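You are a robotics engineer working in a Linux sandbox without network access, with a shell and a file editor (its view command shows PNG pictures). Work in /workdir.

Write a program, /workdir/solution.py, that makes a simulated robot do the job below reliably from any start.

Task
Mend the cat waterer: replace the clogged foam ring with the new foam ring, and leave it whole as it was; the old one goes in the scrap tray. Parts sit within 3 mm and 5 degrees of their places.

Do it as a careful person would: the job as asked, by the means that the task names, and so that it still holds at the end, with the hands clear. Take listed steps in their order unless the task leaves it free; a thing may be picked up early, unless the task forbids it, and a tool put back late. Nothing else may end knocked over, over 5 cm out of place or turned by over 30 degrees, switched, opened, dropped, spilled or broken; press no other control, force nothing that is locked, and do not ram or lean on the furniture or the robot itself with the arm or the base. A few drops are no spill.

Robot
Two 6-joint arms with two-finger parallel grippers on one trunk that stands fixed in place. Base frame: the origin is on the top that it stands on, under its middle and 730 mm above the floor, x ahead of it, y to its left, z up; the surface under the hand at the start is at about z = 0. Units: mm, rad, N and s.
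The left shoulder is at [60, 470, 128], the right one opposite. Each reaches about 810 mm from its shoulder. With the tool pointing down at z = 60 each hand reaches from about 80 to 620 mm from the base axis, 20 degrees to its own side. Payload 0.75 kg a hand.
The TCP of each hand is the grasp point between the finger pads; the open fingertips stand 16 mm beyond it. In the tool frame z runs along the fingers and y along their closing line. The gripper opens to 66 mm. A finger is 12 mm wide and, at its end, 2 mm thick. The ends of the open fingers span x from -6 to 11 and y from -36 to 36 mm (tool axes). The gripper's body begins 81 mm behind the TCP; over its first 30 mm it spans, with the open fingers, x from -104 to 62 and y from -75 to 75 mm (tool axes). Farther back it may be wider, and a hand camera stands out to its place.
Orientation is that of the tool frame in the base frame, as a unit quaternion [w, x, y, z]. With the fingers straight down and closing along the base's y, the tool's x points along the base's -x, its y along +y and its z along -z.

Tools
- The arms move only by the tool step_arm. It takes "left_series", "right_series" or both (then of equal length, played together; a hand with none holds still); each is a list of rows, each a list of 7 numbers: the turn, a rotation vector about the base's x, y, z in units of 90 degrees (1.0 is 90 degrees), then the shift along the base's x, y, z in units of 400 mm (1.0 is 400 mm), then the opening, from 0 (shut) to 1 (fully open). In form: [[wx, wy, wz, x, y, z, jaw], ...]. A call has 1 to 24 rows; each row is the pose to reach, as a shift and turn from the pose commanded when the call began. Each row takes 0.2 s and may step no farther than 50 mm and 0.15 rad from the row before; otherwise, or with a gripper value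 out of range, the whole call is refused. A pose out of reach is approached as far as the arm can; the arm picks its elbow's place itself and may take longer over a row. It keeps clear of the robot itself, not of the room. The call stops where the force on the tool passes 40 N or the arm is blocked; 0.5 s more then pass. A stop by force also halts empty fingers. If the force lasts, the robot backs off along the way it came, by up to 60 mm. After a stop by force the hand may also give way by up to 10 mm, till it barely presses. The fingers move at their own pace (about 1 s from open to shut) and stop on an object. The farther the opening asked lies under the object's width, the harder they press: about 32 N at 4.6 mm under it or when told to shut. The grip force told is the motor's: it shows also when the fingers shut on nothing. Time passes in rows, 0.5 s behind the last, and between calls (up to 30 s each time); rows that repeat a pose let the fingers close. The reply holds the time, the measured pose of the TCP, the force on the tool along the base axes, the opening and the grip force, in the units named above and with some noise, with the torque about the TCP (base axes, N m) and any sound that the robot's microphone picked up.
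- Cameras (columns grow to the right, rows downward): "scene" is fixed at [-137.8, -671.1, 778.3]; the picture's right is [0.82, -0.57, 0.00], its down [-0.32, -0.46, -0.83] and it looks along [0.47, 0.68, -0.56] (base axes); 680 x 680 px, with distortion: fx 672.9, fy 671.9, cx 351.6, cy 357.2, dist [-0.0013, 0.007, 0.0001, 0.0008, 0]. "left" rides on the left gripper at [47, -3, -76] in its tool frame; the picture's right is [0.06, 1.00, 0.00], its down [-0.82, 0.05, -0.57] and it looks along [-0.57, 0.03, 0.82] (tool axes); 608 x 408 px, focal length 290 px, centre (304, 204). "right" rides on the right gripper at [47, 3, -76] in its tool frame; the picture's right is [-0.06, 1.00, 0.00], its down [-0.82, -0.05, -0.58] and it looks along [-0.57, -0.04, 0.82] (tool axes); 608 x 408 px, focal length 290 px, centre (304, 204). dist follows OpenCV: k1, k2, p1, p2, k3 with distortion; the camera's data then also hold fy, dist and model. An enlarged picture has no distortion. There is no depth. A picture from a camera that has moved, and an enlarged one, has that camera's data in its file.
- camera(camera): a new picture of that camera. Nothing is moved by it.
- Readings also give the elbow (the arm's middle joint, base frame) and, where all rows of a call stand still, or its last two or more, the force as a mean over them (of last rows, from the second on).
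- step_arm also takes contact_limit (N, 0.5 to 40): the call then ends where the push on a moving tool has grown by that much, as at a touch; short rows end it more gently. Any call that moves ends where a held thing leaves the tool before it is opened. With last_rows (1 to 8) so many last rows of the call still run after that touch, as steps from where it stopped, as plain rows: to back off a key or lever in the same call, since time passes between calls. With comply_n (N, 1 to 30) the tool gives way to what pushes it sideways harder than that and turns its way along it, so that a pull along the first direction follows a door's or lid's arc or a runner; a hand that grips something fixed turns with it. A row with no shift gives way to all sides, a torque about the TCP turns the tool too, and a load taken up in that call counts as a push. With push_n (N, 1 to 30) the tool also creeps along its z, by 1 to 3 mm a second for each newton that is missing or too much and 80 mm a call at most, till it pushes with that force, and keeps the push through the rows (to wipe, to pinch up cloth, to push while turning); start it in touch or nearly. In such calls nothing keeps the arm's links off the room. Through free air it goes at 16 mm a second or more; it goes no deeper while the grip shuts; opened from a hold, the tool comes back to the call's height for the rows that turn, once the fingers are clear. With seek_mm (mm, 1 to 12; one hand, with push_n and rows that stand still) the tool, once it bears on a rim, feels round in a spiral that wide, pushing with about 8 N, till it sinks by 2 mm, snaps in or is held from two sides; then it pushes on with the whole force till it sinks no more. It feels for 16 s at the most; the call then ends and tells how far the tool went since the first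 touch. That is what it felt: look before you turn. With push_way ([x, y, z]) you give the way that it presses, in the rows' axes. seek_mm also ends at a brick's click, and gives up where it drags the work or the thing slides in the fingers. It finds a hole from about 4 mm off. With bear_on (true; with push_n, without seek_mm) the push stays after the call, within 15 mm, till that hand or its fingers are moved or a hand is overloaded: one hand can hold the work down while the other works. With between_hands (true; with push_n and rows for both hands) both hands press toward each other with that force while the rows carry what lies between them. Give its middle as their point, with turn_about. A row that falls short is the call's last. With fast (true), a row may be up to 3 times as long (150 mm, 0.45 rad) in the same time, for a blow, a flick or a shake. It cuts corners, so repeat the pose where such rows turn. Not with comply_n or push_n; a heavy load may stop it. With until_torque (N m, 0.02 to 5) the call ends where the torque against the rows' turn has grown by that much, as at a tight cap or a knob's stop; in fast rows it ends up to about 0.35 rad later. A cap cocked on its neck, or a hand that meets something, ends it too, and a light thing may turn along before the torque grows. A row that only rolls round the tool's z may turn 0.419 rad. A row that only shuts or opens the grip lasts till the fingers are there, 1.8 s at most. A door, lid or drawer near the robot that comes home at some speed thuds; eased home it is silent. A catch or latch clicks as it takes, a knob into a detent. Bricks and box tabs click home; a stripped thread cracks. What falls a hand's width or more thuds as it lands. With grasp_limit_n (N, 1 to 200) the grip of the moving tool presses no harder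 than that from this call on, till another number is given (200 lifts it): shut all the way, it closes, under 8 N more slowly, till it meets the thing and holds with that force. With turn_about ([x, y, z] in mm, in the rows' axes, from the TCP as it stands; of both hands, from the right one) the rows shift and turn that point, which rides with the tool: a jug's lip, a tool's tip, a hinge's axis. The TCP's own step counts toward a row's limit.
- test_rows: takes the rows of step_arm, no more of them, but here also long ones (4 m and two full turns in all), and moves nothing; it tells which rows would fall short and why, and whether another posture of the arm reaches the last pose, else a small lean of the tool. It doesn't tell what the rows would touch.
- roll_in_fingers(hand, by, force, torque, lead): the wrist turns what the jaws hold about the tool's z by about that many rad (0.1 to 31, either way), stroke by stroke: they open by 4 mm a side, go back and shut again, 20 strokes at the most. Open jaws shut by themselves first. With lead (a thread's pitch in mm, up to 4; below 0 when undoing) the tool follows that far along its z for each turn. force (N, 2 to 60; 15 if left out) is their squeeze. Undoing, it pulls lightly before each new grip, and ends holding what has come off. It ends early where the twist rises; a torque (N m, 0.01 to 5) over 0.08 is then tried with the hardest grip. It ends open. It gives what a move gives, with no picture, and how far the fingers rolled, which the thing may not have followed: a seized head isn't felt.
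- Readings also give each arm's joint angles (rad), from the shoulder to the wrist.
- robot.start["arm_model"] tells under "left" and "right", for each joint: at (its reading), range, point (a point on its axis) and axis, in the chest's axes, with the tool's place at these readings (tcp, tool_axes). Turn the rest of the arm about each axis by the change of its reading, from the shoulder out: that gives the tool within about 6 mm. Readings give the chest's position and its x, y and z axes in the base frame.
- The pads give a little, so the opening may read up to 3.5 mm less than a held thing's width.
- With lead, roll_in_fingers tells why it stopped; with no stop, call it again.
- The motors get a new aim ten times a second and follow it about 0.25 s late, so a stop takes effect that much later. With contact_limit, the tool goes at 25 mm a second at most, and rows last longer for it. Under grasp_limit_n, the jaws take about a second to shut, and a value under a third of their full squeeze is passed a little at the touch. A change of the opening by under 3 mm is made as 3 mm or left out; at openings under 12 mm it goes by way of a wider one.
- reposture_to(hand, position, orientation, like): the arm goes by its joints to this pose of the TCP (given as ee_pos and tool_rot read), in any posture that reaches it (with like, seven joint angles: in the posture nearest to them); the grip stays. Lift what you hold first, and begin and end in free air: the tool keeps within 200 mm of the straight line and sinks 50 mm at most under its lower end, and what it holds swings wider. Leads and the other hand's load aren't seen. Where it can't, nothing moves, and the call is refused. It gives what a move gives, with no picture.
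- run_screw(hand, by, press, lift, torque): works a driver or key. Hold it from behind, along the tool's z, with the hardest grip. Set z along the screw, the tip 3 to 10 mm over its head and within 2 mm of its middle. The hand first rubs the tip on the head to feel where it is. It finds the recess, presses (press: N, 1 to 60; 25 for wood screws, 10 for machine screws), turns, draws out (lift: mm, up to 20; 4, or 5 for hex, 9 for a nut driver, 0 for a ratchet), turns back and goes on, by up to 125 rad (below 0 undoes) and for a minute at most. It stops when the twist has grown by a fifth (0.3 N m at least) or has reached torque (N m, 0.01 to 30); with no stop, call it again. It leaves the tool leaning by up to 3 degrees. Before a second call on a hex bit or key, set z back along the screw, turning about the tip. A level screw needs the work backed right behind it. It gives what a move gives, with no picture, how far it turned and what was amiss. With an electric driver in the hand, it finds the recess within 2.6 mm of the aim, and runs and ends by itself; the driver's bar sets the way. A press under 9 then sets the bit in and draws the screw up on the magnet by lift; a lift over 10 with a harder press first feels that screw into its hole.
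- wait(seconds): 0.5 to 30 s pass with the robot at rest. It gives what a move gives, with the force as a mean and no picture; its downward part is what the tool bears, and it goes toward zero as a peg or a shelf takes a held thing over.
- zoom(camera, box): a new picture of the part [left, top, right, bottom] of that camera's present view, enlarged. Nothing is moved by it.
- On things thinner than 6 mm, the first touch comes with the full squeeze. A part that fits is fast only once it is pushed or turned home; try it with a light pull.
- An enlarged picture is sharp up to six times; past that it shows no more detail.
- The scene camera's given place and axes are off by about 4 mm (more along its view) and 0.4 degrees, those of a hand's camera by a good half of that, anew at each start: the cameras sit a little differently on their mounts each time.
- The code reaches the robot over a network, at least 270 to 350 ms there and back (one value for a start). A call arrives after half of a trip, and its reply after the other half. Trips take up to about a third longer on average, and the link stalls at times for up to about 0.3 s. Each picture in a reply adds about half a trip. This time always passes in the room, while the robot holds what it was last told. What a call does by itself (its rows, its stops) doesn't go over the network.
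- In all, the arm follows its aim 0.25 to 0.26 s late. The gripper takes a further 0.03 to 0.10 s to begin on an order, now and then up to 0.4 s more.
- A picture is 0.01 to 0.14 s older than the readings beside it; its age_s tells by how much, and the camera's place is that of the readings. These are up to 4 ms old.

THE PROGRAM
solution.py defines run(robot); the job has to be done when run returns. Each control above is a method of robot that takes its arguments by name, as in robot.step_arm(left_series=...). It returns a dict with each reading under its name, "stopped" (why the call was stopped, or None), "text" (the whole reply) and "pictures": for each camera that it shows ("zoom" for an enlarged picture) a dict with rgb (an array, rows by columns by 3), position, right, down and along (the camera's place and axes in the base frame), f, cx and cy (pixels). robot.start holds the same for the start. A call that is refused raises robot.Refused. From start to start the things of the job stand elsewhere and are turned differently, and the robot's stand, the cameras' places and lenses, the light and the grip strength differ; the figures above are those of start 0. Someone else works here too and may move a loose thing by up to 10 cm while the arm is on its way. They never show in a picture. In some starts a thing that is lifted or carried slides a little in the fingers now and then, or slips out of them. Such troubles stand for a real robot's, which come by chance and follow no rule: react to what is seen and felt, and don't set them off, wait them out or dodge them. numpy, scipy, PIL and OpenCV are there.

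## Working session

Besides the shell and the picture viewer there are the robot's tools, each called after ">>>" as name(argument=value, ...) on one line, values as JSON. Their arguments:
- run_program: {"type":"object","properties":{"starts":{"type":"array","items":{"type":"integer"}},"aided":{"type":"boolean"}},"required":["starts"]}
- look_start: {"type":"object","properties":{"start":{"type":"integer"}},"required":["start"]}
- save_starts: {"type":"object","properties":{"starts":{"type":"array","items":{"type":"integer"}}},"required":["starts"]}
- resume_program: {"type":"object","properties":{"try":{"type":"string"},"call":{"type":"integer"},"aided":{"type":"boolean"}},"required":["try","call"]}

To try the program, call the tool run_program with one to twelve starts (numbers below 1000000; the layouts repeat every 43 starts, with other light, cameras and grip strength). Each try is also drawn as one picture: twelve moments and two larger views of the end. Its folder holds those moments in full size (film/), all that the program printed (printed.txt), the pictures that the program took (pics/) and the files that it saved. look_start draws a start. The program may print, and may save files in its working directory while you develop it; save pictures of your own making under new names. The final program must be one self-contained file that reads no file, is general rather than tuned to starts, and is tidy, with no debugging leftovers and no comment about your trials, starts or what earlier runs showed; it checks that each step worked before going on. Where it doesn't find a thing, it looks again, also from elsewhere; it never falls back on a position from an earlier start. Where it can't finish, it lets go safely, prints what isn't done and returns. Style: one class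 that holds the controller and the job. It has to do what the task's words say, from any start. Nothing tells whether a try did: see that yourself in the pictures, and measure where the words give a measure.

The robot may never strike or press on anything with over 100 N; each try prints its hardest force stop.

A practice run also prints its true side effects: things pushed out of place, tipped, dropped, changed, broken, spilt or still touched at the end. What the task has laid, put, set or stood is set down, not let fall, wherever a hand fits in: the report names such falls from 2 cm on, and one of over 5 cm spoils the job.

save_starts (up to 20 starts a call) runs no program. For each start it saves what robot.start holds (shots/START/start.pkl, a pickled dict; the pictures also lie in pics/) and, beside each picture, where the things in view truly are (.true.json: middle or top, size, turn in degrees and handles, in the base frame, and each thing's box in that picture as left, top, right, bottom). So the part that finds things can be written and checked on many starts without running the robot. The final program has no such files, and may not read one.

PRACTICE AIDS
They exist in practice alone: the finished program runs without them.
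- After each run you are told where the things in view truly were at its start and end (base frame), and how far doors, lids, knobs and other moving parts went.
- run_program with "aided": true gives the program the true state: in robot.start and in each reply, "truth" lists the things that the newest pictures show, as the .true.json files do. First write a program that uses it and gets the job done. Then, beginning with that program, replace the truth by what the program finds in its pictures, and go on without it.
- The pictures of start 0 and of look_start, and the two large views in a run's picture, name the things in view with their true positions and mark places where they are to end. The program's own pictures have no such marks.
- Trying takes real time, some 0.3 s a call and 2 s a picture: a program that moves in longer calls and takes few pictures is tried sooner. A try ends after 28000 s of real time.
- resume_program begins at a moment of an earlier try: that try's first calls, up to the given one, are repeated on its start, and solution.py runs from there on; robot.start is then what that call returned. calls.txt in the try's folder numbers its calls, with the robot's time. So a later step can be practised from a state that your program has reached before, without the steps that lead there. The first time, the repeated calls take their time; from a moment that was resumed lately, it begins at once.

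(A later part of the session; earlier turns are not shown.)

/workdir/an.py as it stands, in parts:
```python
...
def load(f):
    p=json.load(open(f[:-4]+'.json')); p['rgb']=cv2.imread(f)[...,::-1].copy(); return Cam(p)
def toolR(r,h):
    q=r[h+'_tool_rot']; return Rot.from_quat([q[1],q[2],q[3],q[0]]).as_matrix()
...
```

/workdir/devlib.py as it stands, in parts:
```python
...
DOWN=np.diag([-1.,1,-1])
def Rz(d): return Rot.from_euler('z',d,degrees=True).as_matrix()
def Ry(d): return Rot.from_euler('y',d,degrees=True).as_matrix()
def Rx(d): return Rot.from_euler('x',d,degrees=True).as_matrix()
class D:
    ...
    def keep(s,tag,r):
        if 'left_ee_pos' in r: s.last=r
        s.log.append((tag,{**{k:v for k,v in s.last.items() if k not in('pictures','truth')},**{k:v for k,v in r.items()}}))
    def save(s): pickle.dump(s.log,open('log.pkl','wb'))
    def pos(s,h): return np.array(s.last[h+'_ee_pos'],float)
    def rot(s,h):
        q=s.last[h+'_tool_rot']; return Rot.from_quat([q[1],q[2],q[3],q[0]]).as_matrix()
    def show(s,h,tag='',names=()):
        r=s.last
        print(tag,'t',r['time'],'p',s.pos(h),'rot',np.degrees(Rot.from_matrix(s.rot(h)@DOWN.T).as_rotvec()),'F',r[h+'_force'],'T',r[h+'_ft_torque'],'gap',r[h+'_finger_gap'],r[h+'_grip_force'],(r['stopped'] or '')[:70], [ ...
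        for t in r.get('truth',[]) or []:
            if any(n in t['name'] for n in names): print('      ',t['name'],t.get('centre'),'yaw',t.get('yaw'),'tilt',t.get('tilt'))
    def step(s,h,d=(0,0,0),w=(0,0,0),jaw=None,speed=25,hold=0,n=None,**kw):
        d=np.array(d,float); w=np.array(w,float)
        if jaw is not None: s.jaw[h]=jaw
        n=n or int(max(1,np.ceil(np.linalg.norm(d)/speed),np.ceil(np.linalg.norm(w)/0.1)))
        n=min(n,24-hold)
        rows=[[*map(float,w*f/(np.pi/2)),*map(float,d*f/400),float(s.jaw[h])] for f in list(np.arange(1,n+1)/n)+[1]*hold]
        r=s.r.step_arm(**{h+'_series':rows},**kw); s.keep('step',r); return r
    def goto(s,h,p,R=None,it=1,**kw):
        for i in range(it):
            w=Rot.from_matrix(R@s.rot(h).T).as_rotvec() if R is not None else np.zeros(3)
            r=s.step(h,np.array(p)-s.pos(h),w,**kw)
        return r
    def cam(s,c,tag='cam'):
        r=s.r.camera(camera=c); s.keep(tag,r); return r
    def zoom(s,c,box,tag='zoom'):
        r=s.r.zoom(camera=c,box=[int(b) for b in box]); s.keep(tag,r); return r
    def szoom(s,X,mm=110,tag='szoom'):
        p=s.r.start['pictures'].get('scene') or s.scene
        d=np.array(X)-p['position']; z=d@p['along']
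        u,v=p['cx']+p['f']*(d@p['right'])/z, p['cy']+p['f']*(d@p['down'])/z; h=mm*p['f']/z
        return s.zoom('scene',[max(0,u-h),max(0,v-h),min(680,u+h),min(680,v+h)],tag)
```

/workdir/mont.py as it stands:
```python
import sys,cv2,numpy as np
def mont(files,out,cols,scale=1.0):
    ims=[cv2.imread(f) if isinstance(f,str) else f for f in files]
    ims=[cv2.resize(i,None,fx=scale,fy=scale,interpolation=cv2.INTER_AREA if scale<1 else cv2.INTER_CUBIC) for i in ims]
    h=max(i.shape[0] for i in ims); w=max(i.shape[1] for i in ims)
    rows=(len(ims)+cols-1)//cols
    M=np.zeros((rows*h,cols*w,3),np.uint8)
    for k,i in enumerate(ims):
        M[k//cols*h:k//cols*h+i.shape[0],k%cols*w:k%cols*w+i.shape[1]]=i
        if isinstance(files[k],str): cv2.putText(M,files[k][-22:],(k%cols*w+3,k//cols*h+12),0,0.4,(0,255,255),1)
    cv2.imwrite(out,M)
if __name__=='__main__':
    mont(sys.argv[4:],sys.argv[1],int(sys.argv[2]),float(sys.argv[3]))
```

View /workdir/m.png

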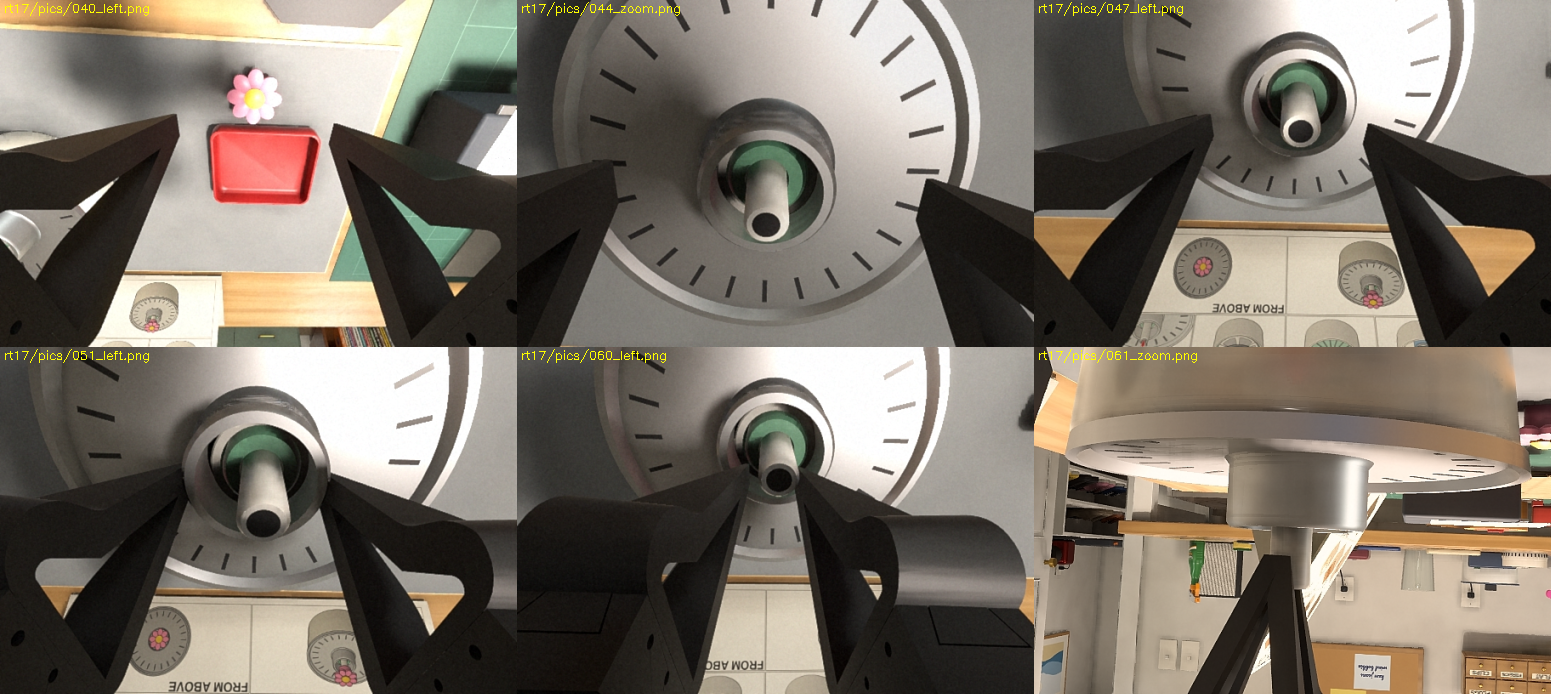

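```bash
cd /workdir; cat > explib.py <<'E'
R=Rot.from_rotvec(np.radians([-1.9,2.3,1.7])).as_matrix()@DOWN
h='left'
class X(D):
    C=np.array([359.,150.5])
    def tr(d,*names):
        d.cam('left'); print('     ',[(t['name'],t.get('centre'),t.get('yaw'),t.get('tilt')) for t in d.log[-1][1]['truth'] if any(n in t['name'] for n in names)])
    def side(d,z=100,mm=100,xy=(360,150)):
        if not hasattr(d,'rp'): d.rp=d.cam('right')['pictures']['right']
        p=d.rp; q=np.array([*xy,z])-p['position']; zz=q@p['along']; u,v=p['cx']+p['f']*(q@p['right'])/zz-25, p['cy']+p['f']*(q@p['down'])/zz; k=mm*p['f']/zz
        d.zoom('right',[u-k,v-k*.67,u+k,v+k*.67],'side')
    def ok(d):
        if 'left the tool' in (d.last['stopped'] or ''): d.show(h,'LOST'); d.tr(''); d.save(); raise SystemExit
    def put(d,xy,z,zc,name,jaw=1):
        d.goto(h,[*xy,zc],R); d.ok(); d.goto(h,[*xy,z+25],R); d.ok(); d.goto(h,[*xy,z+12],R); d.show(h,'over'); d.ok()
        d.step(h,[0,0,-22],speed=2,contact_limit=4); d.show(h,'touch')
        d.step(h,jaw=jaw,hold=5); d.step(h,[0,0,45]); d.tr(name)
        d.goto(h,[xy[0]-40,xy[1],150],R,jaw=1); d.tr(name)
    def over(d,p):
        d.goto(h,p+[0,0,45],R); d.goto(h,p+[0,0,35],R); d.goto(h,p+[0,0,25],R)
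    def take(d,z,name,lift,grip=25,jaw=1):
        d.goto(h,[320,150,200],R,jaw=jaw); d.cam(h); d.zoom(h,[152,40,456,244])
        d.over(np.array([*d.C,z])); d.cam(h)
        d.step(h,[0,0,z-d.pos(h)[2]],speed=7,contact_limit=8); d.show(h,'down '+name)
        d.step(h,jaw=0,hold=6,grasp_limit_n=grip); d.show(h,'shut'); d.cam(h)
        for k in range(2):
            d.step(h,[0,0,10],speed=2,hold=2); d.show(h,'up'); d.ok()
        d.step(h,[0,0,lift-20],speed=5,hold=2); d.show(h,'up'); d.ok(); d.tr(name,'basin','riser'); d.side(120,100)
E
cat > exp.py <<'E'
def run(robot):
    d=X(robot)
    d.step(h,jaw=1,hold=4); d.step(h,[0,0,50])
    d.take(108,'steel',75)
    d.put((462,325),108-73+9,185,'steel')
    d.take(91,'carbon',90)
    d.put((235,275),91-63+9,180,'carbon')
    d.take(90,'filter tray',100)
    d.put((90,200),90-59,190,'filter tray')
    d.goto(h,[320,150,200],R); d.cam(h); d.zoom(h,[152,40,456,244]); d.side(80,110); d.szoom([360,150,60])
    d.tr('')
    d.save()
E
cat devlib.py explib.py exp.py > solution.py
```

```text
(no output)
```

>>> resume_program(try="runs/007_start17", call=49, aided=true)

```text
start 17: the program crashed; ended at 196 s after 79 calls; force stops 0; side effects: none; picture: runs/008_start17/film.png
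truly, at the start (base frame, mm): new foam ring middle [277.0, -39.0, 25.0], turned 26.0 degrees; filter tray middle [360.0, 150.0, 77.0], turned -90.0 degrees; carbon filter middle [360.0, 150.0, 77.0], turned -90.0 degrees; steel top middle [360.0, 150.0, 91.0], turned -90.0 degrees; riser tube middle [360.0, 150.0, 90.0], turned -90.0 degrees; flower spout middle [360.0, 150.0, 131.0], turned -90.0 degrees; scrap top [310.0, 420.0, 13.0], turned -90.0 degrees; red shorts middle [304.0, -429.0, 34.0], its own corners (two of the hem, then the upper outer ends) [[258.0, -419.0, 1.0], [267.0, -548.0, 1.0], [371.0, -547.0, 5.0], [397.0, -399.0, 2.0]], the middle of its top edge [324.0, -505.0, 1.0], 18% lying open; scrap tray middle [310.0, 420.0, 22.0], turned -90.0 degrees; waterer basin middle [360.0, 150.0, 44.0], turned -90.0 degrees; grey project board middle [360.0, 150.0, 5.0], turned -90.0 degrees; address label middle [240.0, 660.0, 77.0], turned -90.0 degrees
truly, at the end (base frame, mm): new foam ring middle [277.0, -39.0, 25.0], turned 26.0 degrees; filter tray middle [91.0, 201.0, 18.0], turned -89.0 degrees; carbon filter middle [233.0, 271.0, 23.0], turned -92.0 degrees; steel top middle [458.0, 325.0, 27.0], turned -90.0 degrees; riser tube middle [358.0, 151.0, 90.0], turned -89.0 degrees; flower spout middle [225.0, 405.0, 23.0], turned -91.0 degrees; clogged foam ring middle [358.0, 151.0, 31.0], turned -89.0 degrees; scrap top [310.0, 420.0, 13.0], turned -90.0 degrees; waterer basin middle [358.0, 151.0, 44.0], turned -89.0 degrees; grey project board middle [360.0, 150.0, 5.0], turned -90.0 degrees; scrap tray middle [310.0, 420.0, 22.0], turned -90.0 degrees; cat waterer leaflet middle [657.0, 150.0, 133.0], turned -90.0 degrees; red shorts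 middle [304.0, -429.0, 34.0], its own corners (two of the hem, then the upper outer ends) [[258.0, -419.0, 1.0], [267.0, -548.0, 1.0], [371.0, -547.0, 5.0], [397.0, -399.0, 2.0]], the middle of its top edge [324.0, -505.0, 1.0], 18% lying open
51.6 157.8] rot [0.  4.2 1.8] F [0.5, -0.2, -2.1] T [-0.05, -0.03, 0.01] gap 40.7 22.9  
      [('carbon filter', [358.0, 152.0, 146.0], -90.0, 3), ('riser tube', [358.0, 151.0, 90.0], -89.0, 0), ('waterer basin', [358.0, 151.0, 44.0], -89.0, 0)]
over t 143.1 p [234.5 275.4  48.8] rot [-2.1  2.5  1.8] F [0.0, -0.2, 1.0] T [0.04, 0.04, -0.01] gap 40.7 23.1  
touch t 145.8 p [234.9 275.3  33.9] rot [-2.1  2.5  1.9] F [2.7, -2.7, 2.5] T [-0.06, -0.03, 0.02] gap 40.7 22.9 stopped in row 9 (left hand): the force on the tool changed by as much 
      [('carbon filter', [233.0, 271.0, 23.0], -92.0, 0)]
      [('carbon filter', [233.0, 271.0, 23.0], -92.0, 0)]
down filter tray t 162.2 p [359.2 151.   89.6] rot [-1.8  2.6  1.4] F [-0.3, 0.7, 1.3] T [0.02, 0.02, -0.01] gap 65.6 0.1  
shut t 165.4 p [359.7 151.7  89. ] rot [-1.8  2.6  1.4] F [0.5, -0.5, 7.5] T [-0.03, 0.12, -0.02] gap 31.0 23.3  
up t 168.3 p [359.2 152.1  91. ] rot [-1.5  2.7  1.4] F [1.5, -1.5, -3.2] T [-0.14, -0.13, 0.02] gap 31.0 23.4  
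up t 170.6 p [358.9 151.9  96.6] rot [-1.1  3.3  1.5] F [1.2, -2.2, -1.2] T [-0.09, -0.13, 0.04] gap 31.0 23.5  
up t 175.0 p [360.3 151.  167.9] rot [-0.1  4.5  1.3] F [1.2, 0.0, -1.8] T [-0.06, -0.04, 0.03] gap 31.0 23.3  
      [('filter tray', [359.0, 151.0, 156.0], -88.0, 2), ('riser tube', [358.0, 151.0, 90.0], -89.0, 0), ('waterer basin', [358.0, 151.0, 44.0], -89.0, 0)]
over t 182.6 p [ 89.3 200.9  42.5] rot [-1.7  2.4  1.8] F [-0.3, 0.8, 0.7] T [0.07, -0.01, -0.01] gap 31.0 23.4  
touch t 184.9 p [ 90.  201.3  30.1] rot [-1.6  2.5  1.7] F [0.9, 0.3, 0.1] T [-0.28, -0.09, 0.0] gap 31.0 23.6 stopped in row 7 (left hand): the force on the tool changed by as much 
      [('filter tray', [91.0, 201.0, 18.0], -89.0, 0)]
      [('filter tray', [91.0, 201.0, 18.0], -89.0, 0)]
Traceback (most recent call last):
  File "solution.py", line 81, in run
    d.goto(h,[320,150,200],R); d.cam(h); d.zoom(h,[152,40,456,244]); d.side(80,110); d.szoom([360,150,60])
                                                                                     ~~~~~~~^^^^^^^^^^^^^^
  File "solution.py", line 41, in szoom
    p=s.r.start['pictures'].get('scene') or s.scene
                                            ^^^^^^^
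AttributeError: 'X' object has no attribute 'scene'
```

```bash
cd /workdir; head -14 runs/008_start17/printed.txt | cut -c1-150; python3 - <<'E'
import glob,cv2
from mont import mont
f=sorted(glob.glob('runs/008_start17/pics/*.png'))
print([x[-12:-4] for x in f])
E
```

```text
down steel t 85.7 p [360.8 149.9 108.1] rot [-1.9  2.1  1.7] F [-0.1, -0.6, 1.3] T [0.06, 0.07, -0.01] gap 66.0 0.0  
shut t 88.4 p [360.  150.4 105.9] rot [-2.1  2.2  1.7] F [0.3, -0.5, 1.5] T [-0.04, 0.03, -0.02] gap 53.5 22.3  
up t 91.2 p [358.4 152.3 107.7] rot [-1.4  2.7  1.8] F [-2.0, 2.1, -2.1] T [-0.01, -0.07, 0.0] gap 53.5 22.9  
up t 93.5 p [358.2 152.1 114.4] rot [-0.9  3.2  1.7] F [-1.2, 1.7, -3.0] T [-0.06, -0.07, -0.02] gap 53.5 22.7  
up t 97.0 p [360.4 150.4 158.7] rot [0.  4.2 1.7] F [-0.1, -1.2, -3.1] T [-0.09, -0.04, 0.02] gap 53.5 23.0  
      [('steel top', [358.0, 150.0, 144.0], -88.0, 3), ('riser tube', [359.0, 151.0, 90.0], -89.0, 0), ('waterer basin', [359.0, 151.0, 44.0], -89.0, 
over t 104.7 p [461.2 324.8  54. ] rot [-1.8  2.3  1.3] F [-1.9, 1.0, -0.7] T [0.02, -0.04, 0.0] gap 53.5 23.2  
touch t 107.5 p [461.6 324.8  41. ] rot [-1.9  2.1  1.3] F [1.2, 0.6, 1.3] T [-0.19, -0.22, 0.05] gap 53.5 22.8 stopped in row 10 (left hand): the for
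      [('steel top', [458.0, 325.0, 27.0], -90.0, 0)]
      [('steel top', [458.0, 325.0, 27.0], -90.0, 0)]
down carbon t 123.9 p [359.2 150.7  89.6] rot [-1.7  2.4  1.7] F [0.5, -0.5, 1.4] T [0.03, 0.1, 0.02] gap 66.0 0.0  
shut t 127.2 p [360.1 150.6  88.9] rot [-1.9  2.2  1.8] F [0.5, -1.0, 8.5] T [0.1, 0.13, -0.02] gap 40.7 22.7  
up t 130.0 p [358.7 152.4  89.8] rot [-1.4  2.6  1.9] F [1.1, -0.8, -1.6] T [-0.14, -0.08, 0.05] gap 40.7 23.0  
up t 132.3 p [358.6 152.4  95.2] rot [-0.9  3.1  1.9] F [1.6, -1.5, -2.1] T [-0.11, -0.1, 0.0] gap 40.7 22.7  
['064_zoom', '069_left', '070_zoom', '074_left', '078_left', '084_left', '85_right', '086_zoom', '095_left', '097_left', '100_left', '101_zoom', '105_left', '109_left', '114_left', '115_zoom', '124_left', '126_left', '128_left', '129_zoom', '134_left', '137_left', '142_left', '143_zoom', '151_left', '154_left', '156_left', '157_zoom', '158_zoom']
```

```bash
cd /workdir; P=runs/008_start17/pics; python3 mont.py m.png 3 0.85 $P/{101_zoom,109_left,115_zoom,129_zoom,137_left,143_zoom,126_left,157_zoom,158_zoom}.png
```

```text
(no output)
```

View /workdir/m.png

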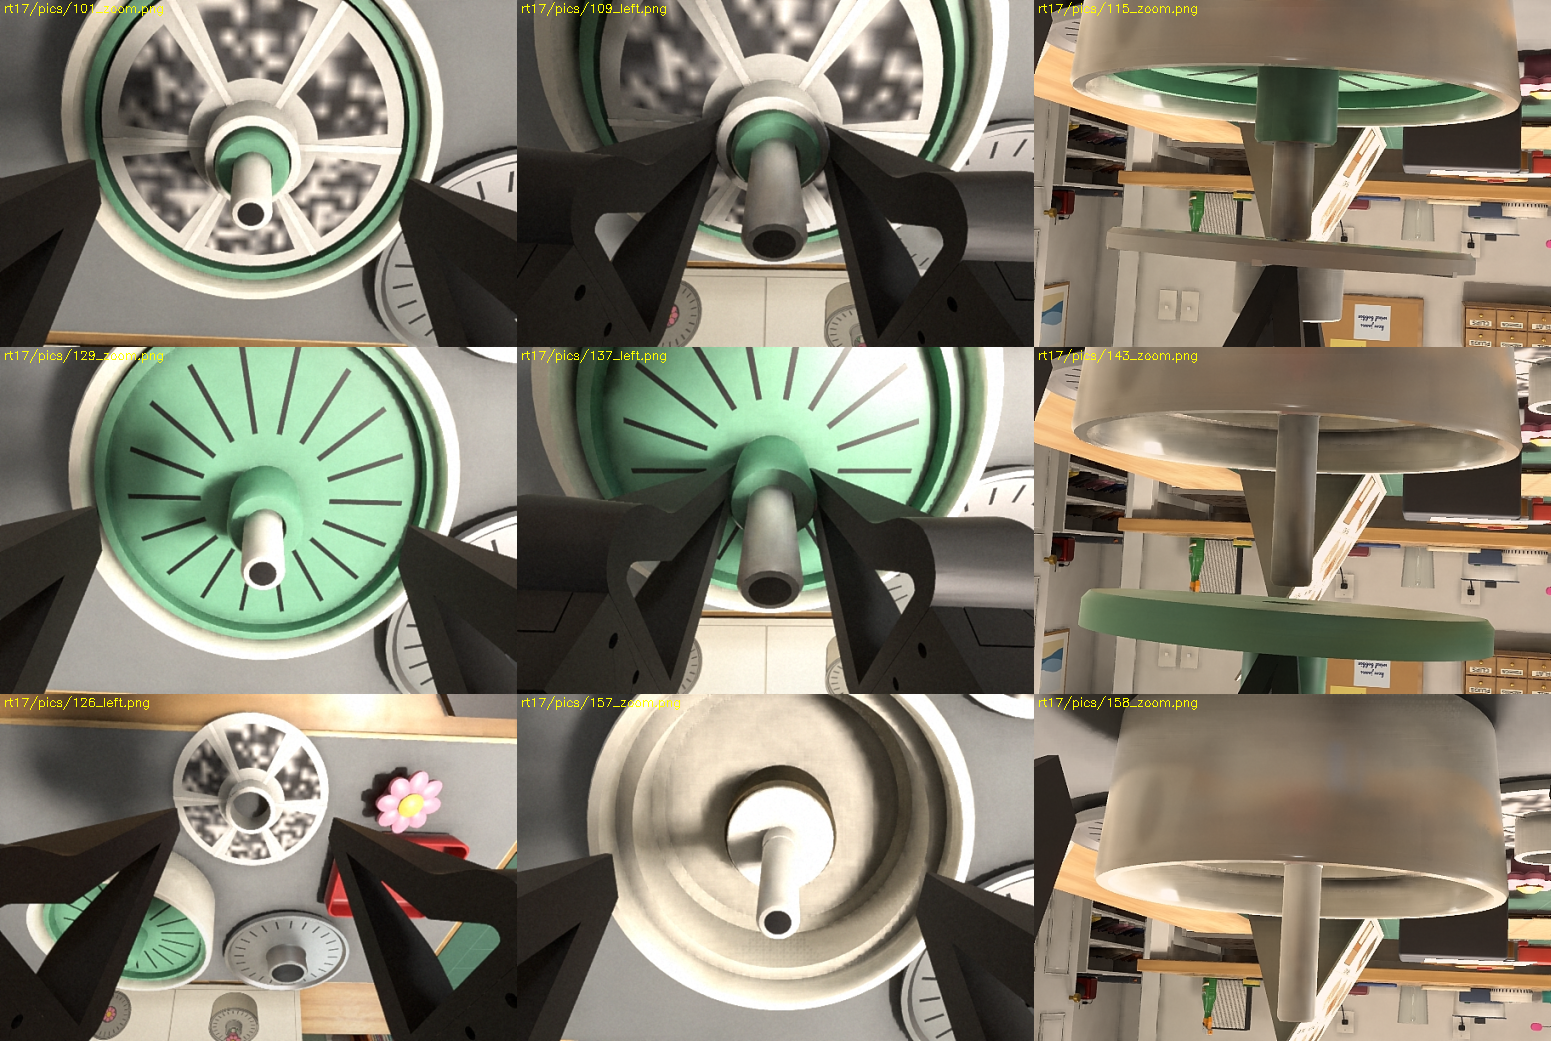

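```bash
cd /workdir; cat > exp.py <<'E'
def run(robot):
    d=D(robot); h='left'
    cp=d.pos(h); cR=d.rot(h); out=[]
    def cmd(p,R,**kw):
        nonlocal cp,cR
        p=np.array(p,float)
        r=d.step(h,p-cp,Rot.from_matrix(R@cR.T).as_rotvec(),**kw); cp,cR=p,R
        out.append((cp.copy(),cR.copy(),dict(r)))
    P=np.array([360,-50.,200])
    P=np.array([260,280.,200])
    cmd(P,DOWN)
    for k in range(3): cmd(P,DOWN)
    for z in (180,160,140,120,100,80,82,84,86,88,90,95,100,110,120,140,160,180,200,198,196,194,190,185,180,170): cmd([*P[:2],z],DOWN,speed=8)
    for k in range(2): cmd(cp,DOWN,hold=10)
    for z in (80,200,80,200): cmd([*P[:2],z],DOWN,speed=25)
    P=np.array([360,150.,240])
    cmd(P,DOWN)
    for dd in ([0,0,40],[0,0,-40],[20,0,0],[-20,0,0],[0,20,0],[0,-20,0],[20,-20,0],[-20,20,0]):
        cmd(P+dd,DOWN,speed=8); cmd(P,DOWN,speed=8)
    for Rr in (Rx(6),Rx(-6),Ry(6),Ry(-6),Rz(6),Rz(-6)):
        cmd(P,Rr@DOWN); cmd(P,DOWN)
    pickle.dump((robot.start['arm_model'],out),open('fr.pkl','wb'))
E
cat devlib.py exp.py > solution.py
cat >> an.py <<'E'
def jac(m,q):
    R=np.eye(3); t=np.zeros(3); ax=[];pt=[]
    for a,p,q0,qi in zip(np.array(m['axis']),np.array(m['point']),m['at'],q):
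        A=R@a; P=R@p+t; ax.append(A); pt.append(P)
        Q=Rot.from_rotvec(A*(qi-q0)).as_matrix(); R=Q@R; t=Q@(t-P)+P
    tcp=R@np.array(m['tcp'])+t
    J=np.array([np.r_[np.cross(A,tcp-P),A] for A,P in zip(ax,pt)]).T
    return J[:,[0,1,3,4,5,6]],tcp
E
```

```text
(no output)
```

>>> run_program(starts=[17,6])

```text
start 17: the program ran to its end; ended at 95 s after 65 calls; force stops 0; side effects: none; picture: runs/009_start17/film.png
truly, at the start (base frame, mm): new foam ring middle [277.0, -39.0, 25.0], turned 26.0 degrees; filter tray middle [360.0, 150.0, 77.0], turned -90.0 degrees; carbon filter middle [360.0, 150.0, 77.0], turned -90.0 degrees; steel top middle [360.0, 150.0, 91.0], turned -90.0 degrees; riser tube middle [360.0, 150.0, 90.0], turned -90.0 degrees; flower spout middle [360.0, 150.0, 131.0], turned -90.0 degrees; scrap top [310.0, 420.0, 13.0], turned -90.0 degrees; red shorts middle [304.0, -429.0, 34.0], its own corners (two of the hem, then the upper outer ends) [[258.0, -419.0, 1.0], [267.0, -548.0, 1.0], [371.0, -547.0, 5.0], [397.0, -399.0, 2.0]], the middle of its top edge [324.0, -505.0, 1.0], 18% lying open; scrap tray middle [310.0, 420.0, 22.0], turned -90.0 degrees; waterer basin middle [360.0, 150.0, 44.0], turned -90.0 degrees; grey project board middle [360.0, 150.0, 5.0], turned -90.0 degrees; address label middle [240.0, 660.0, 77.0], turned -90.0 degrees
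truly, at the end (base frame, mm): new foam ring middle [277.0, -39.0, 25.0], turned 26.0 degrees; filter tray middle [360.0, 150.0, 77.0], turned -90.0 degrees; carbon filter middle [360.0, 150.0, 77.0], turned -90.0 degrees; steel top middle [360.0, 150.0, 91.0], turned -90.0 degrees; riser tube middle [360.0, 150.0, 90.0], turned -90.0 degrees; flower spout middle [360.0, 150.0, 131.0], turned -90.0 degrees; scrap top [310.0, 420.0, 13.0], turned -90.0 degrees; waterer basin middle [360.0, 150.0, 44.0], turned -90.0 degrees; grey project board middle [360.0, 150.0, 5.0], turned -90.0 degrees; red shorts middle [304.0, -429.0, 34.0], its own corners (two of the hem, then the upper outer ends) [[258.0, -419.0, 1.0], [267.0, -548.0, 1.0], [371.0, -547.0, 5.0], [397.0, -399.0, 2.0]], the middle of its top edge [324.0, -505.0, 1.0], 18% lying open; cat waterer leaflet middle [657.0, 150.0, 133.0], turned -90.0 degrees; scrap tray middle [310.0, 420.0, 22.0], turned -90.0 degrees

start 6: the program ran to its end; ended at 90 s after 65 calls; force stops 0; side effects: none; picture: runs/009_start6/film.png
truly, at the start (base frame, mm): new foam ring middle [287.0, -36.0, 25.0], turned 100.0 degrees; filter tray middle [360.0, 200.0, 77.0], turned -90.0 degrees; carbon filter middle [360.0, 200.0, 77.0], turned -90.0 degrees; steel top middle [360.0, 200.0, 91.0], turned -90.0 degrees; riser tube middle [360.0, 200.0, 90.0], turned -90.0 degrees; flower spout middle [360.0, 200.0, 131.0], turned -90.0 degrees; scrap top [310.0, 470.0, 13.0], turned -90.0 degrees; red shorts middle [304.0, -379.0, 34.0], its own corners (two of the hem, then the upper outer ends) [[258.0, -369.0, 1.0], [267.0, -498.0, 1.0], [371.0, -497.0, 5.0], [397.0, -349.0, 2.0]], the middle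 of its top edge [324.0, -455.0, 1.0], 18% lying open; waterer basin middle [360.0, 200.0, 44.0], turned -90.0 degrees; scrap tray middle [310.0, 470.0, 22.0], turned -90.0 degrees; grey project board middle [360.0, 200.0, 5.0], turned -90.0 degrees
truly, at the end (base frame, mm): new foam ring middle [287.0, -36.0, 25.0], turned 100.0 degrees; filter tray middle [360.0, 200.0, 77.0], turned -90.0 degrees; carbon filter middle [360.0, 200.0, 77.0], turned -90.0 degrees; steel top middle [360.0, 200.0, 91.0], turned -90.0 degrees; riser tube middle [360.0, 200.0, 90.0], turned -90.0 degrees; flower spout middle [360.0, 200.0, 131.0], turned -90.0 degrees; scrap top [310.0, 470.0, 13.0], turned -90.0 degrees; waterer basin middle [360.0, 200.0, 44.0], turned -90.0 degrees; grey project board middle [360.0, 200.0, 5.0], turned -90.0 degrees; red shorts middle [304.0, -379.0, 34.0], its own corners (two of the hem, then the upper outer ends) [[258.0, -369.0, 1.0], [267.0, -498.0, 1.0], [371.0, -497.0, 5.0], [397.0, -349.0, 2.0]], the middle of its top edge [324.0, -455.0, 1.0], 18% lying open; cat waterer leaflet middle [657.0, 200.0, 133.0], turned -90.0 degrees; scrap tray middle [310.0, 470.0, 22.0], turned -90.0 degrees
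```

```bash
cd /workdir; cat > fr.py <<'E'
from an import *
np.set_printoptions(precision=0,suppress=True,linewidth=200,floatmode='fixed')
A=[]
for s in (17,6):
    m,out=pickle.load(open(f'runs/009_start{s}/fr.pkl','rb')); m=m['left']; pq=np.array(m['at'])[[0,1,3,4,5,6]]; rows=[]
    for cp,cR,r in out:
        q=np.array(r['left_joint angles']); J,t=jac(m,q); q=q[[0,1,3,4,5,6]]
        e=np.r_[cp-r['left_ee_pos'],Rot.from_matrix(cR@toolR(r,'left').T).as_rotvec()]
        dq=np.linalg.solve(J,e)
        f=lambda v:' '.join('%4.0f'%x for x in v)
        rows.append((f(cp),f((q-pq)*1000),f(dq*1000))); pq=q
    A.append(rows)
for i,(a,b) in enumerate(zip(*A)):
    if i in (2,3,6,7,18,19,20,31): continue
    print(a[0],'| mv',a[1],'| lag',a[2],'|',b[2])
print(t,r['left_ee_pos'])
E
python3 fr.py
```

```text
 260  280  200 | mv  136  -27  474   -2 -449  139 | lag    1   -0    1    3   -7   -1 |   -2   17   -3   -0   -3   -0
 260  280  200 | mv    0    0    1    0   -3    0 | lag    1   -0   -1    3   -4   -2 |   -3   14   -4   -0    1   -0
 260  280  180 | mv    4    0   58    0  -67    3 | lag   -3   10   -1    3   -4   -5 |   -5   16   -1   -0   -3   -3
 260  280  160 | mv    0    7   55    1  -71    0 | lag   -3   18   -3    3   -1   -6 |   -4   19   -2   -0   -6   -3
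 260  280  100 | mv    0   33   42    0  -75    0 | lag   -4   19   -2    1   -5   -4 |   -3   22   -7   -0   -3   -3
 260  280   80 | mv    0   33   45    0  -79    0 | lag   -3   21   -8   -0    1   -3 |   -3   21   -6   -0   -3   -3
 260  280   82 | mv    0    0    0    0    2    0 | lag   -5   15  -11    3    4   -6 |   -2   17  -11   -0    5   -2
 260  280   84 | mv    0    0    0    0    9    0 | lag   -5   13  -16    3    6   -7 |   -1   14  -17   -2   10   -0
 260  280   86 | mv    0    0    0    0    7    0 | lag   -5    9  -18    3    4   -6 |   -3    9  -17    0    5   -3
 260  280   88 | mv    0    0   -7    0    7    0 | lag   -5    6  -18    2    5   -6 |   -3    5  -20    0    7   -3
 260  280   90 | mv   -1    0   -2    0    7    0 | lag   -5    2  -19    3    6   -7 |   -2    3  -22   -1    9   -1
 260  280   95 | mv    0    0  -10    0   21    0 | lag   -3   -7  -18    2    3   -4 |   -3   -6  -22   -1   12   -2
 260  280  100 | mv    0   -5   -9    0   17    0 | lag   -5   -9  -20    4    7   -7 |   -2   -4  -22   -1    8   -1
 260  280  110 | mv    0  -14  -22    0   35    0 | lag   -4  -11  -18    4    7   -8 |   -1   -7  -20   -1    9   -1
 260  280  180 | mv    0  -14  -55   -1   68    0 | lag   -3  -12  -15    3    5   -6 |   -2   -8  -15    0    7   -4
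 260  280  200 | mv    0   -7  -58    0   66    0 | lag   -4  -14  -16    3    8   -6 |   -2   -8  -18    0    9   -4
 260  280  198 | mv    0    0   -2    0    2    0 | lag   -4  -13   -9    3   -0   -6 |   -2   -8   -9    0   -0   -4
 260  280  196 | mv    0    0    0    0   -5    0 | lag   -2  -12   -3    3   -2   -5 |   -1   -6   -3   -1   -0   -3
 260  280  194 | mv    0    0    4    0   -7    0 | lag   -4  -11   -1    4   -1   -7 |   -1   -6   -1    0   -1   -3
 260  280  190 | mv    0    0   14    0  -14    0 | lag   -4   -9   -2    4   -2   -6 |   -1   -4   -1    0   -3   -3
 260  280  185 | mv    0    0   12    0  -16    0 | lag   -3   -7    0    3   -2   -6 |   -1   -3   -1    0   -5   -3
 260  280  180 | mv    0    0   14    0  -16    0 | lag   -3   -5    0    2   -5   -5 |   -2   -1    0    0   -5   -2
 260  280  170 | mv    0    0   28    0  -35    0 | lag   -4    2   -1    3   -4   -6 |   -3    8   -4   -0   -1   -3
 260  280  170 | mv    0    0    3    0   -1    0 | lag   -4    3   -4    3   -2   -6 |   -2    8   -5   -0   -0   -2
 260  280   80 | mv    3   94  210    1 -320    0 | lag   -5   24   -5    1   -6   -6 |   -4   24   -8   -0   -5   -3
 260  280  200 | mv   -3  -96 -278   -1  409    2 | lag   -3  -14  -20    3   12   -7 |    3   -5  -20    1    7    1
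 260  280   80 | mv    1   96  276    1 -409   -2 | lag   -5   24   -4    1   -8   -6 |   -2   23   -9   -0   -3   -0
 260  280  200 | mv   -3  -97 -279   -1  414    0 | lag   -2  -10  -19    3    7   -6 |   -4   -8  -27    0   17   -4
 360  150  240 | mv   56  525 -786    0  235   53 | lag    0   18  -33    3   18   -1 |    0   17  -37   -0   20    2
 360  150  280 | mv    0   40 -197    1  158    2 | lag    0   14  -27    3   16   -3 |    1   10  -25   -1   16    0
 360  150  240 | mv    2    2  169   -1 -144    0 | lag   -0  -26   -3    3    2   -2 |   -1  -24   -9    0    3    1
 360  150  200 | mv    0   -4  151    0 -141   -2 | lag   -0  -31   -5    2    5   -0 |   -1  -26   -6    0    2    1
 360  150  240 | mv    0   -1 -135    0  131    2 | lag    0  -19  -22    2   15   -2 |    0  -15  -23   -1   16    0
 380  150  240 | mv  -30   26  -84    0   30  -30 | lag   -4   13  -23    3   13   -5 |   -3   12  -29   -0   17   -3
 360  150  240 | mv   26  -16   72    0  -21   26 | lag    3  -30   -7    2    6    1 |    1  -27   -8    1    5    3
 340  150  240 | mv   35  -52   73    0  -23   35 | lag    2  -29   -6    2    5    1 |    1  -24   -9   -0    6    3
 360  150  240 | mv  -26   10  -57    0   14  -26 | lag   -6   13  -24    3   13   -8 |   -4   11  -26    0   15   -4
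 360  170  240 | mv  -33  -14   59    0  -14  -33 | lag   -5  -31   -2    2    1   -7 |   -5  -25   -6   -0    6   -5
 360  150  240 | mv   24   16  -63    0   16   24 | lag    3   11  -21    3   12    1 |    2   10  -20   -0   11    4
 360  130  240 | mv   31   58  -85    1   28   31 | lag    2   13  -26    3   16    1 |    2   12  -31   -0   18    4
 360  150  240 | mv  -22  -18   73   -1  -21  -22 | lag   -5  -29   -7    1    5   -7 |   -6  -29   -1    2    2   -5
 380  130  240 | mv   -4   77 -164    0   54   -4 | lag   -5   14  -28    3   16   -6 |   -5   12  -28   -0   16   -5
 360  150  240 | mv    0  -75  160    0  -54    0 | lag   -1  -32   -5    2    5   -3 |   -1  -24  -11    0    8   -1
 340  170  240 | mv   -1 -112  152    0  -44   -1 | lag    1  -28   -4    2    4    1 |    0  -20   -9    1    4    2
 360  150  240 | mv    1   67 -129    0   33    1 | lag   -2   14  -27    3   15   -2 |   -3   12  -24   -0   11   -1
 360  150  240 | mv   26   61  -89  -67  100   13 | lag    3   16  -29   -2   21    1 |    1    7  -15   -2    5    4
 360  150  240 | mv  -20  -18   68   61  -88  -11 | lag   -7  -31   -6    8    4   -5 |   -5  -28   -3    4    0  -11
 360  150  240 | mv  -37  -61   89   75 -106  -21 | lag   -6  -28   -5    9    5  -13 |   -8  -24   -8   11    5  -10
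 360  150  240 | mv   26   19  -71  -66   94   16 | lag    2   15  -26    2   18   -0 |    0   14  -28   -4   16   -2
 360  150  240 | mv  -24   56  -84   66  100  -14 | lag   -7   15  -24   10   14   -6 |   -5   15  -28    6   17   -1
 360  150  240 | mv   24  -17   71  -63  -93   14 | lag    3  -27  -10   -2    7    1 |   -2  -27   -4    1    2    4
 360  150  240 | mv   35  -51   75  -78  -89   24 | lag    3  -31   -3   -4    1    5 |   -3  -25   -8    2    5    2
 360  150  240 | mv  -26   12  -66   68   86  -17 | lag   -7   11  -19    7    9   -7 |   -9   10  -22   11   12   -1
 360  150  240 | mv   -4    4   -3    5    7   89 | lag   -3    9  -17    4    6    8 |   -4    7  -16    7    7    2
 360  150  240 | mv    0    2   -4   -1   -6  -87 | lag   -3    7  -14    4   11   -8 |   -4    7  -16    3    9   -5
 360  150  240 | mv    0    0    0    3    2 -110 | lag   -3    7  -15    1    9   -3 |   -4    6  -17    3    9   -4
 360  150  240 | mv    0    0    0    0    0   96 | lag   -3    7  -14    1    9    3 |   -4    6  -17    3    8    1
[358. 151. 109.] [358.1, 150.5, 237.4]
```

```bash
cd /workdir; cat > arm.py <<'E'
import numpy as np
import cv2
from scipy.spatial.transform import Rotation

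UP = np.array([0.0, 0.0, 1.0])
TOOL_DOWN = np.diag([-1.0, 1.0, -1.0])


def turn(vector):
    """Rotation matrix of a rotation vector."""
    return cv2.Rodrigues(np.asarray(vector, float))[0]


def turn_of(matrix):
    """Rotation vector of a rotation matrix."""
    return Rotation.from_matrix(matrix).as_rotvec()


class Arm:
    """Kinematics and friction state of one arm. It plans rows; it moves nothing."""

    JOINTS = [0, 1, 3, 4, 5, 6]
    PLAY = np.array([4.0, 19.0, 9.5, 5.5, 5.5, 5.0]) * 1e-3   # half the dead band of each joint
    STILL = np.array([0.6, 1.2, 1.2, 1.5, 1.2, 2.5]) * 1e-3   # smaller joint moves are left out

    def __init__(self, name, reading):
        model = reading["arm_model"][name]
        self.name = name
        self.zero = np.array(model["at"])[self.JOINTS]
        self.axes = np.array(model["axis"])[self.JOINTS]
        self.axes /= np.linalg.norm(self.axes, axis=1, keepdims=True)
        self.points = np.array(model["point"])[self.JOINTS] + reading["chest position"]
        self.tcp0 = np.array(model["tcp"]) + reading["chest position"]
        self.rot0 = Rotation.from_matrix(np.array(model["tool_axes"]).T).as_matrix()
        self.play = self.PLAY.copy()
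        self.sag = np.zeros(6)
        self.way = np.zeros(6)
        self.jaw = 1.0
        self.read(reading)
        self.aim = self.q.copy()

    def read(self, reading):
        w, x, y, z = reading[self.name + "_tool_rot"]
        self.pos = np.array(reading[self.name + "_ee_pos"], float)
        self.rot = Rotation.from_quat([x, y, z, w]).as_matrix()
        self.force = np.array(reading[self.name + "_force"], float)
        self.torque = np.array(reading[self.name + "_ft_torque"], float)
        self.gap = reading[self.name + "_finger_gap"]
        self.grip = reading[self.name + "_grip_force"]
        self.q = self.solve(self.pos, self.rot, np.array(reading[self.name + "_joint angles"])[self.JOINTS])

    def forward(self, q):
        """Tool position, tool axes and Jacobian at the joint angles q."""
        rot, shift, axes, points = np.eye(3), np.zeros(3), [], []
        for axis, point, angle in zip(self.axes, self.points, q - self.zero):
            axes.append(rot @ axis)
            points.append(rot @ point + shift)
            step = turn(axes[-1] * angle)
            rot, shift = step @ rot, step @ (shift - points[-1]) + points[-1]
        pos = rot @ self.tcp0 + shift
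        return pos, rot @ self.rot0, np.c_[np.cross(axes, pos - np.array(points)), axes].T

    def solve(self, pos, rot, q):
        """Joint angles near q that put the tool at this pose, or as near as they get."""
        weight = np.array([1, 1, 1, 200, 200, 200.0])
        for _ in range(30):
            p, r, jac = self.forward(q)
            miss, jac = weight * np.r_[pos - p, turn_of(rot @ r.T)], weight[:, None] * jac
            if np.abs(miss).max() < 0.01:
                break
            step = np.linalg.solve(jac.T @ jac + 25 * np.eye(6), jac.T @ miss)
            q = q + step / max(1, np.abs(step).max() / 0.3)
        return q

    def plan(self, poses, load=None):
        """Joint aims that lead the tool through these poses in spite of the friction."""
        q, lag, aims = self.q, self.aim - self.q - self.sag, []
        held, way = self.q.copy(), np.zeros(6)
        for pos, rot in poses:
            q = self.solve(pos, rot, q)
            moves = np.abs(q - held) > self.STILL
            way = np.where(moves, np.sign(q - held), way)
            held = np.where(moves | (way * (q - held) > 0), q, held)
            lag = np.where(way != 0, way * self.play, np.clip(lag, -0.5 * self.play, 0.5 * self.play))
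            aims.append(held + self.sag + lag)
        self.planned = way
        return aims

    def rows(self, aims, jaw):
        """Rows of step_arm for these joint aims."""
        p0, r0, _ = self.forward(self.aim)
        out = []
        for aim in aims:
            p, r, _ = self.forward(aim)
            out.append([*(turn_of(r @ r0.T) / (np.pi / 2)), *((p - p0) / 400), jaw])
        return [[float(v) for v in row] for row in out]

    def learn(self, before):
        """Updates the middle and the width of each dead band after a move through free air."""
        lag, moved = self.aim - self.q, self.q - before
        short = np.abs(moved).max() < 0.12
        for j in range(6):
            way = self.planned[j]
            slid = way != 0 and (abs(moved[j]) > 0.0015 or not short)
            edge = self.sag[j] + way * self.play[j]
            if slid or way * (lag[j] - edge) > 0:
                if short and way * self.way[j] < 0:
                    self.play[j] = np.clip(self.play[j] + 0.3 * way * (lag[j] - edge),
                                           0.4 * self.PLAY[j], 3 * self.PLAY[j])
                self.sag[j] = lag[j] - way * self.play[j]
            if slid:
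                self.way[j] = way
            elif not short:
                self.way[j] = 0
E
cat > devlib2.py <<'E'
import pickle,time
np.set_printoptions(precision=1,suppress=True,linewidth=200)
def Rz(d): return turn(np.radians([0,0,d]))
def Ry(d): return turn(np.radians([0,d,0]))
def Rx(d): return turn(np.radians([d,0,0]))
DOWN=TOOL_DOWN
MODEL=%r
class D:
    def __init__(s,robot):
        s.r=robot; st=dict(robot.start); st.setdefault('arm_model',MODEL)
        if 'left_ee_pos' not in st: st.update(robot.wait(seconds=0.5))
        s.last=st; s.log=[]; s.keep('start',st); s.L=Arm('left',st); s.R=Arm('right',st); s.n=0
    def keep(s,tag,r):
        if 'left_ee_pos' in r: s.last=r
        s.log.append((tag,{**{k:v for k,v in s.last.items() if k not in('pictures','truth')},**r}))
    def save(s): pickle.dump(s.log,open('log.pkl','wb'))
    def show(s,a,tag='',R=DOWN):
        r=s.last
        print(tag,'p',a.pos,'rot',np.degrees(turn_of(a.rot@R.T)),'F',a.force,'T',[float(x) for x in a.torque],'gap',a.gap,a.grip,(r['stopped'] or '')[:70], [l for l in r['text'].split('\n') if not l.startswith(('left_','right_','time','chest','left joints','right joints','stopped'))] or '')
    def send(s,a,aims,jaw=None,learn=True,**kw):
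        if jaw is not None: a.jaw=jaw
        before=a.q.copy(); rows=a.rows(aims,a.jaw)
        r=s.r.step_arm(**{a.name+'_series':rows},**kw); s.keep('step',r); s.n+=1
        a.aim=aims[-1].copy(); s.L.read(r); s.R.read(r)
        if r['stopped']: a.aim=a.q.copy()
        elif learn: a.learn(before)
        return r
    def move(s,a,p,R=None,step=20,hold=0,**kw):
        p=np.array(p,float); R=a.rot if R is None else R; w=turn_of(R@a.rot.T)
        n=int(min(24-hold,max(1,np.ceil(np.linalg.norm(p-a.pos)/step),np.ceil(np.linalg.norm(w)/0.08))))
        aims=a.plan([(a.pos+(p-a.pos)*f,turn(w*f)@a.rot) for f in np.arange(1,n+1)/n])
        return s.send(a,aims+[aims[-1]]*hold,**kw)
    def settle(s,a,p,R,tol=0.6,it=5,verbose=False,**kw):
        for i in range(it):
            r=s.move(a,p,R,**kw); e=a.pos-p; w=np.degrees(turn_of(a.rot@R.T))
            if verbose: print('   ',e,w,end='')
            if r['stopped'] or (np.linalg.norm(e[:2])<tol and abs(e[2])<2*tol and np.linalg.norm(w[:2])<tol*.7): break
        if verbose: print()
        return r
    def grip(s,a,jaw,**kw):
        return s.send(a,[a.aim]*2,jaw=jaw,learn=False,**kw)
    def cam(s,c,tag='cam'):
        r=s.r.camera(camera=c); s.keep(tag,r); return r
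    def zoom(s,c,box,tag='zoom'):
        r=s.r.zoom(camera=c,box=[int(b) for b in box]); s.keep(tag,r); return r
    def tr(d,*names,c='left'):
        d.cam(c); print('     ',[(t['name'],t.get('centre'),t.get('yaw'),t.get('tilt')) for t in d.log[-1][1]['truth'] if any(n in t['name'] for n in names)])
E
python3 - <<'E'
import pickle
m=pickle.load(open('/workdir/shots/17/start.pkl','rb'))['arm_model']
s=open('/workdir/devlib2.py').read().replace('%r',repr(m)); open('/workdir/devlib2.py','w').write(s)
E
cat > exp.py <<'E'
def run(robot):
    d=D(robot); a=d.L
    C=[t for t in robot.start['truth'] if t['name']=='waterer basin'][0]['centre']
    P=np.array([C[0],C[1],200.])
    rng=np.random.default_rng(0)
    for dd in ([0,0,20],[0,0,0],[0,0,-20],[0,0,0],[3,0,0],[0,0,0],[0,3,0],[0,0,0],[0,0,60],[-40,0,30],[0,0,0],[0,60,30],[0,0,0],[0,-60,30],[0,0,0]):
        print(dd,end=''); d.settle(a,P+dd,DOWN,verbose=True); d.cam('left')
    print(a.play*1000,a.sag*1000)
    d.save()
E
cat arm.py devlib2.py exp.py > solution.py
```

```text
(no output)
```

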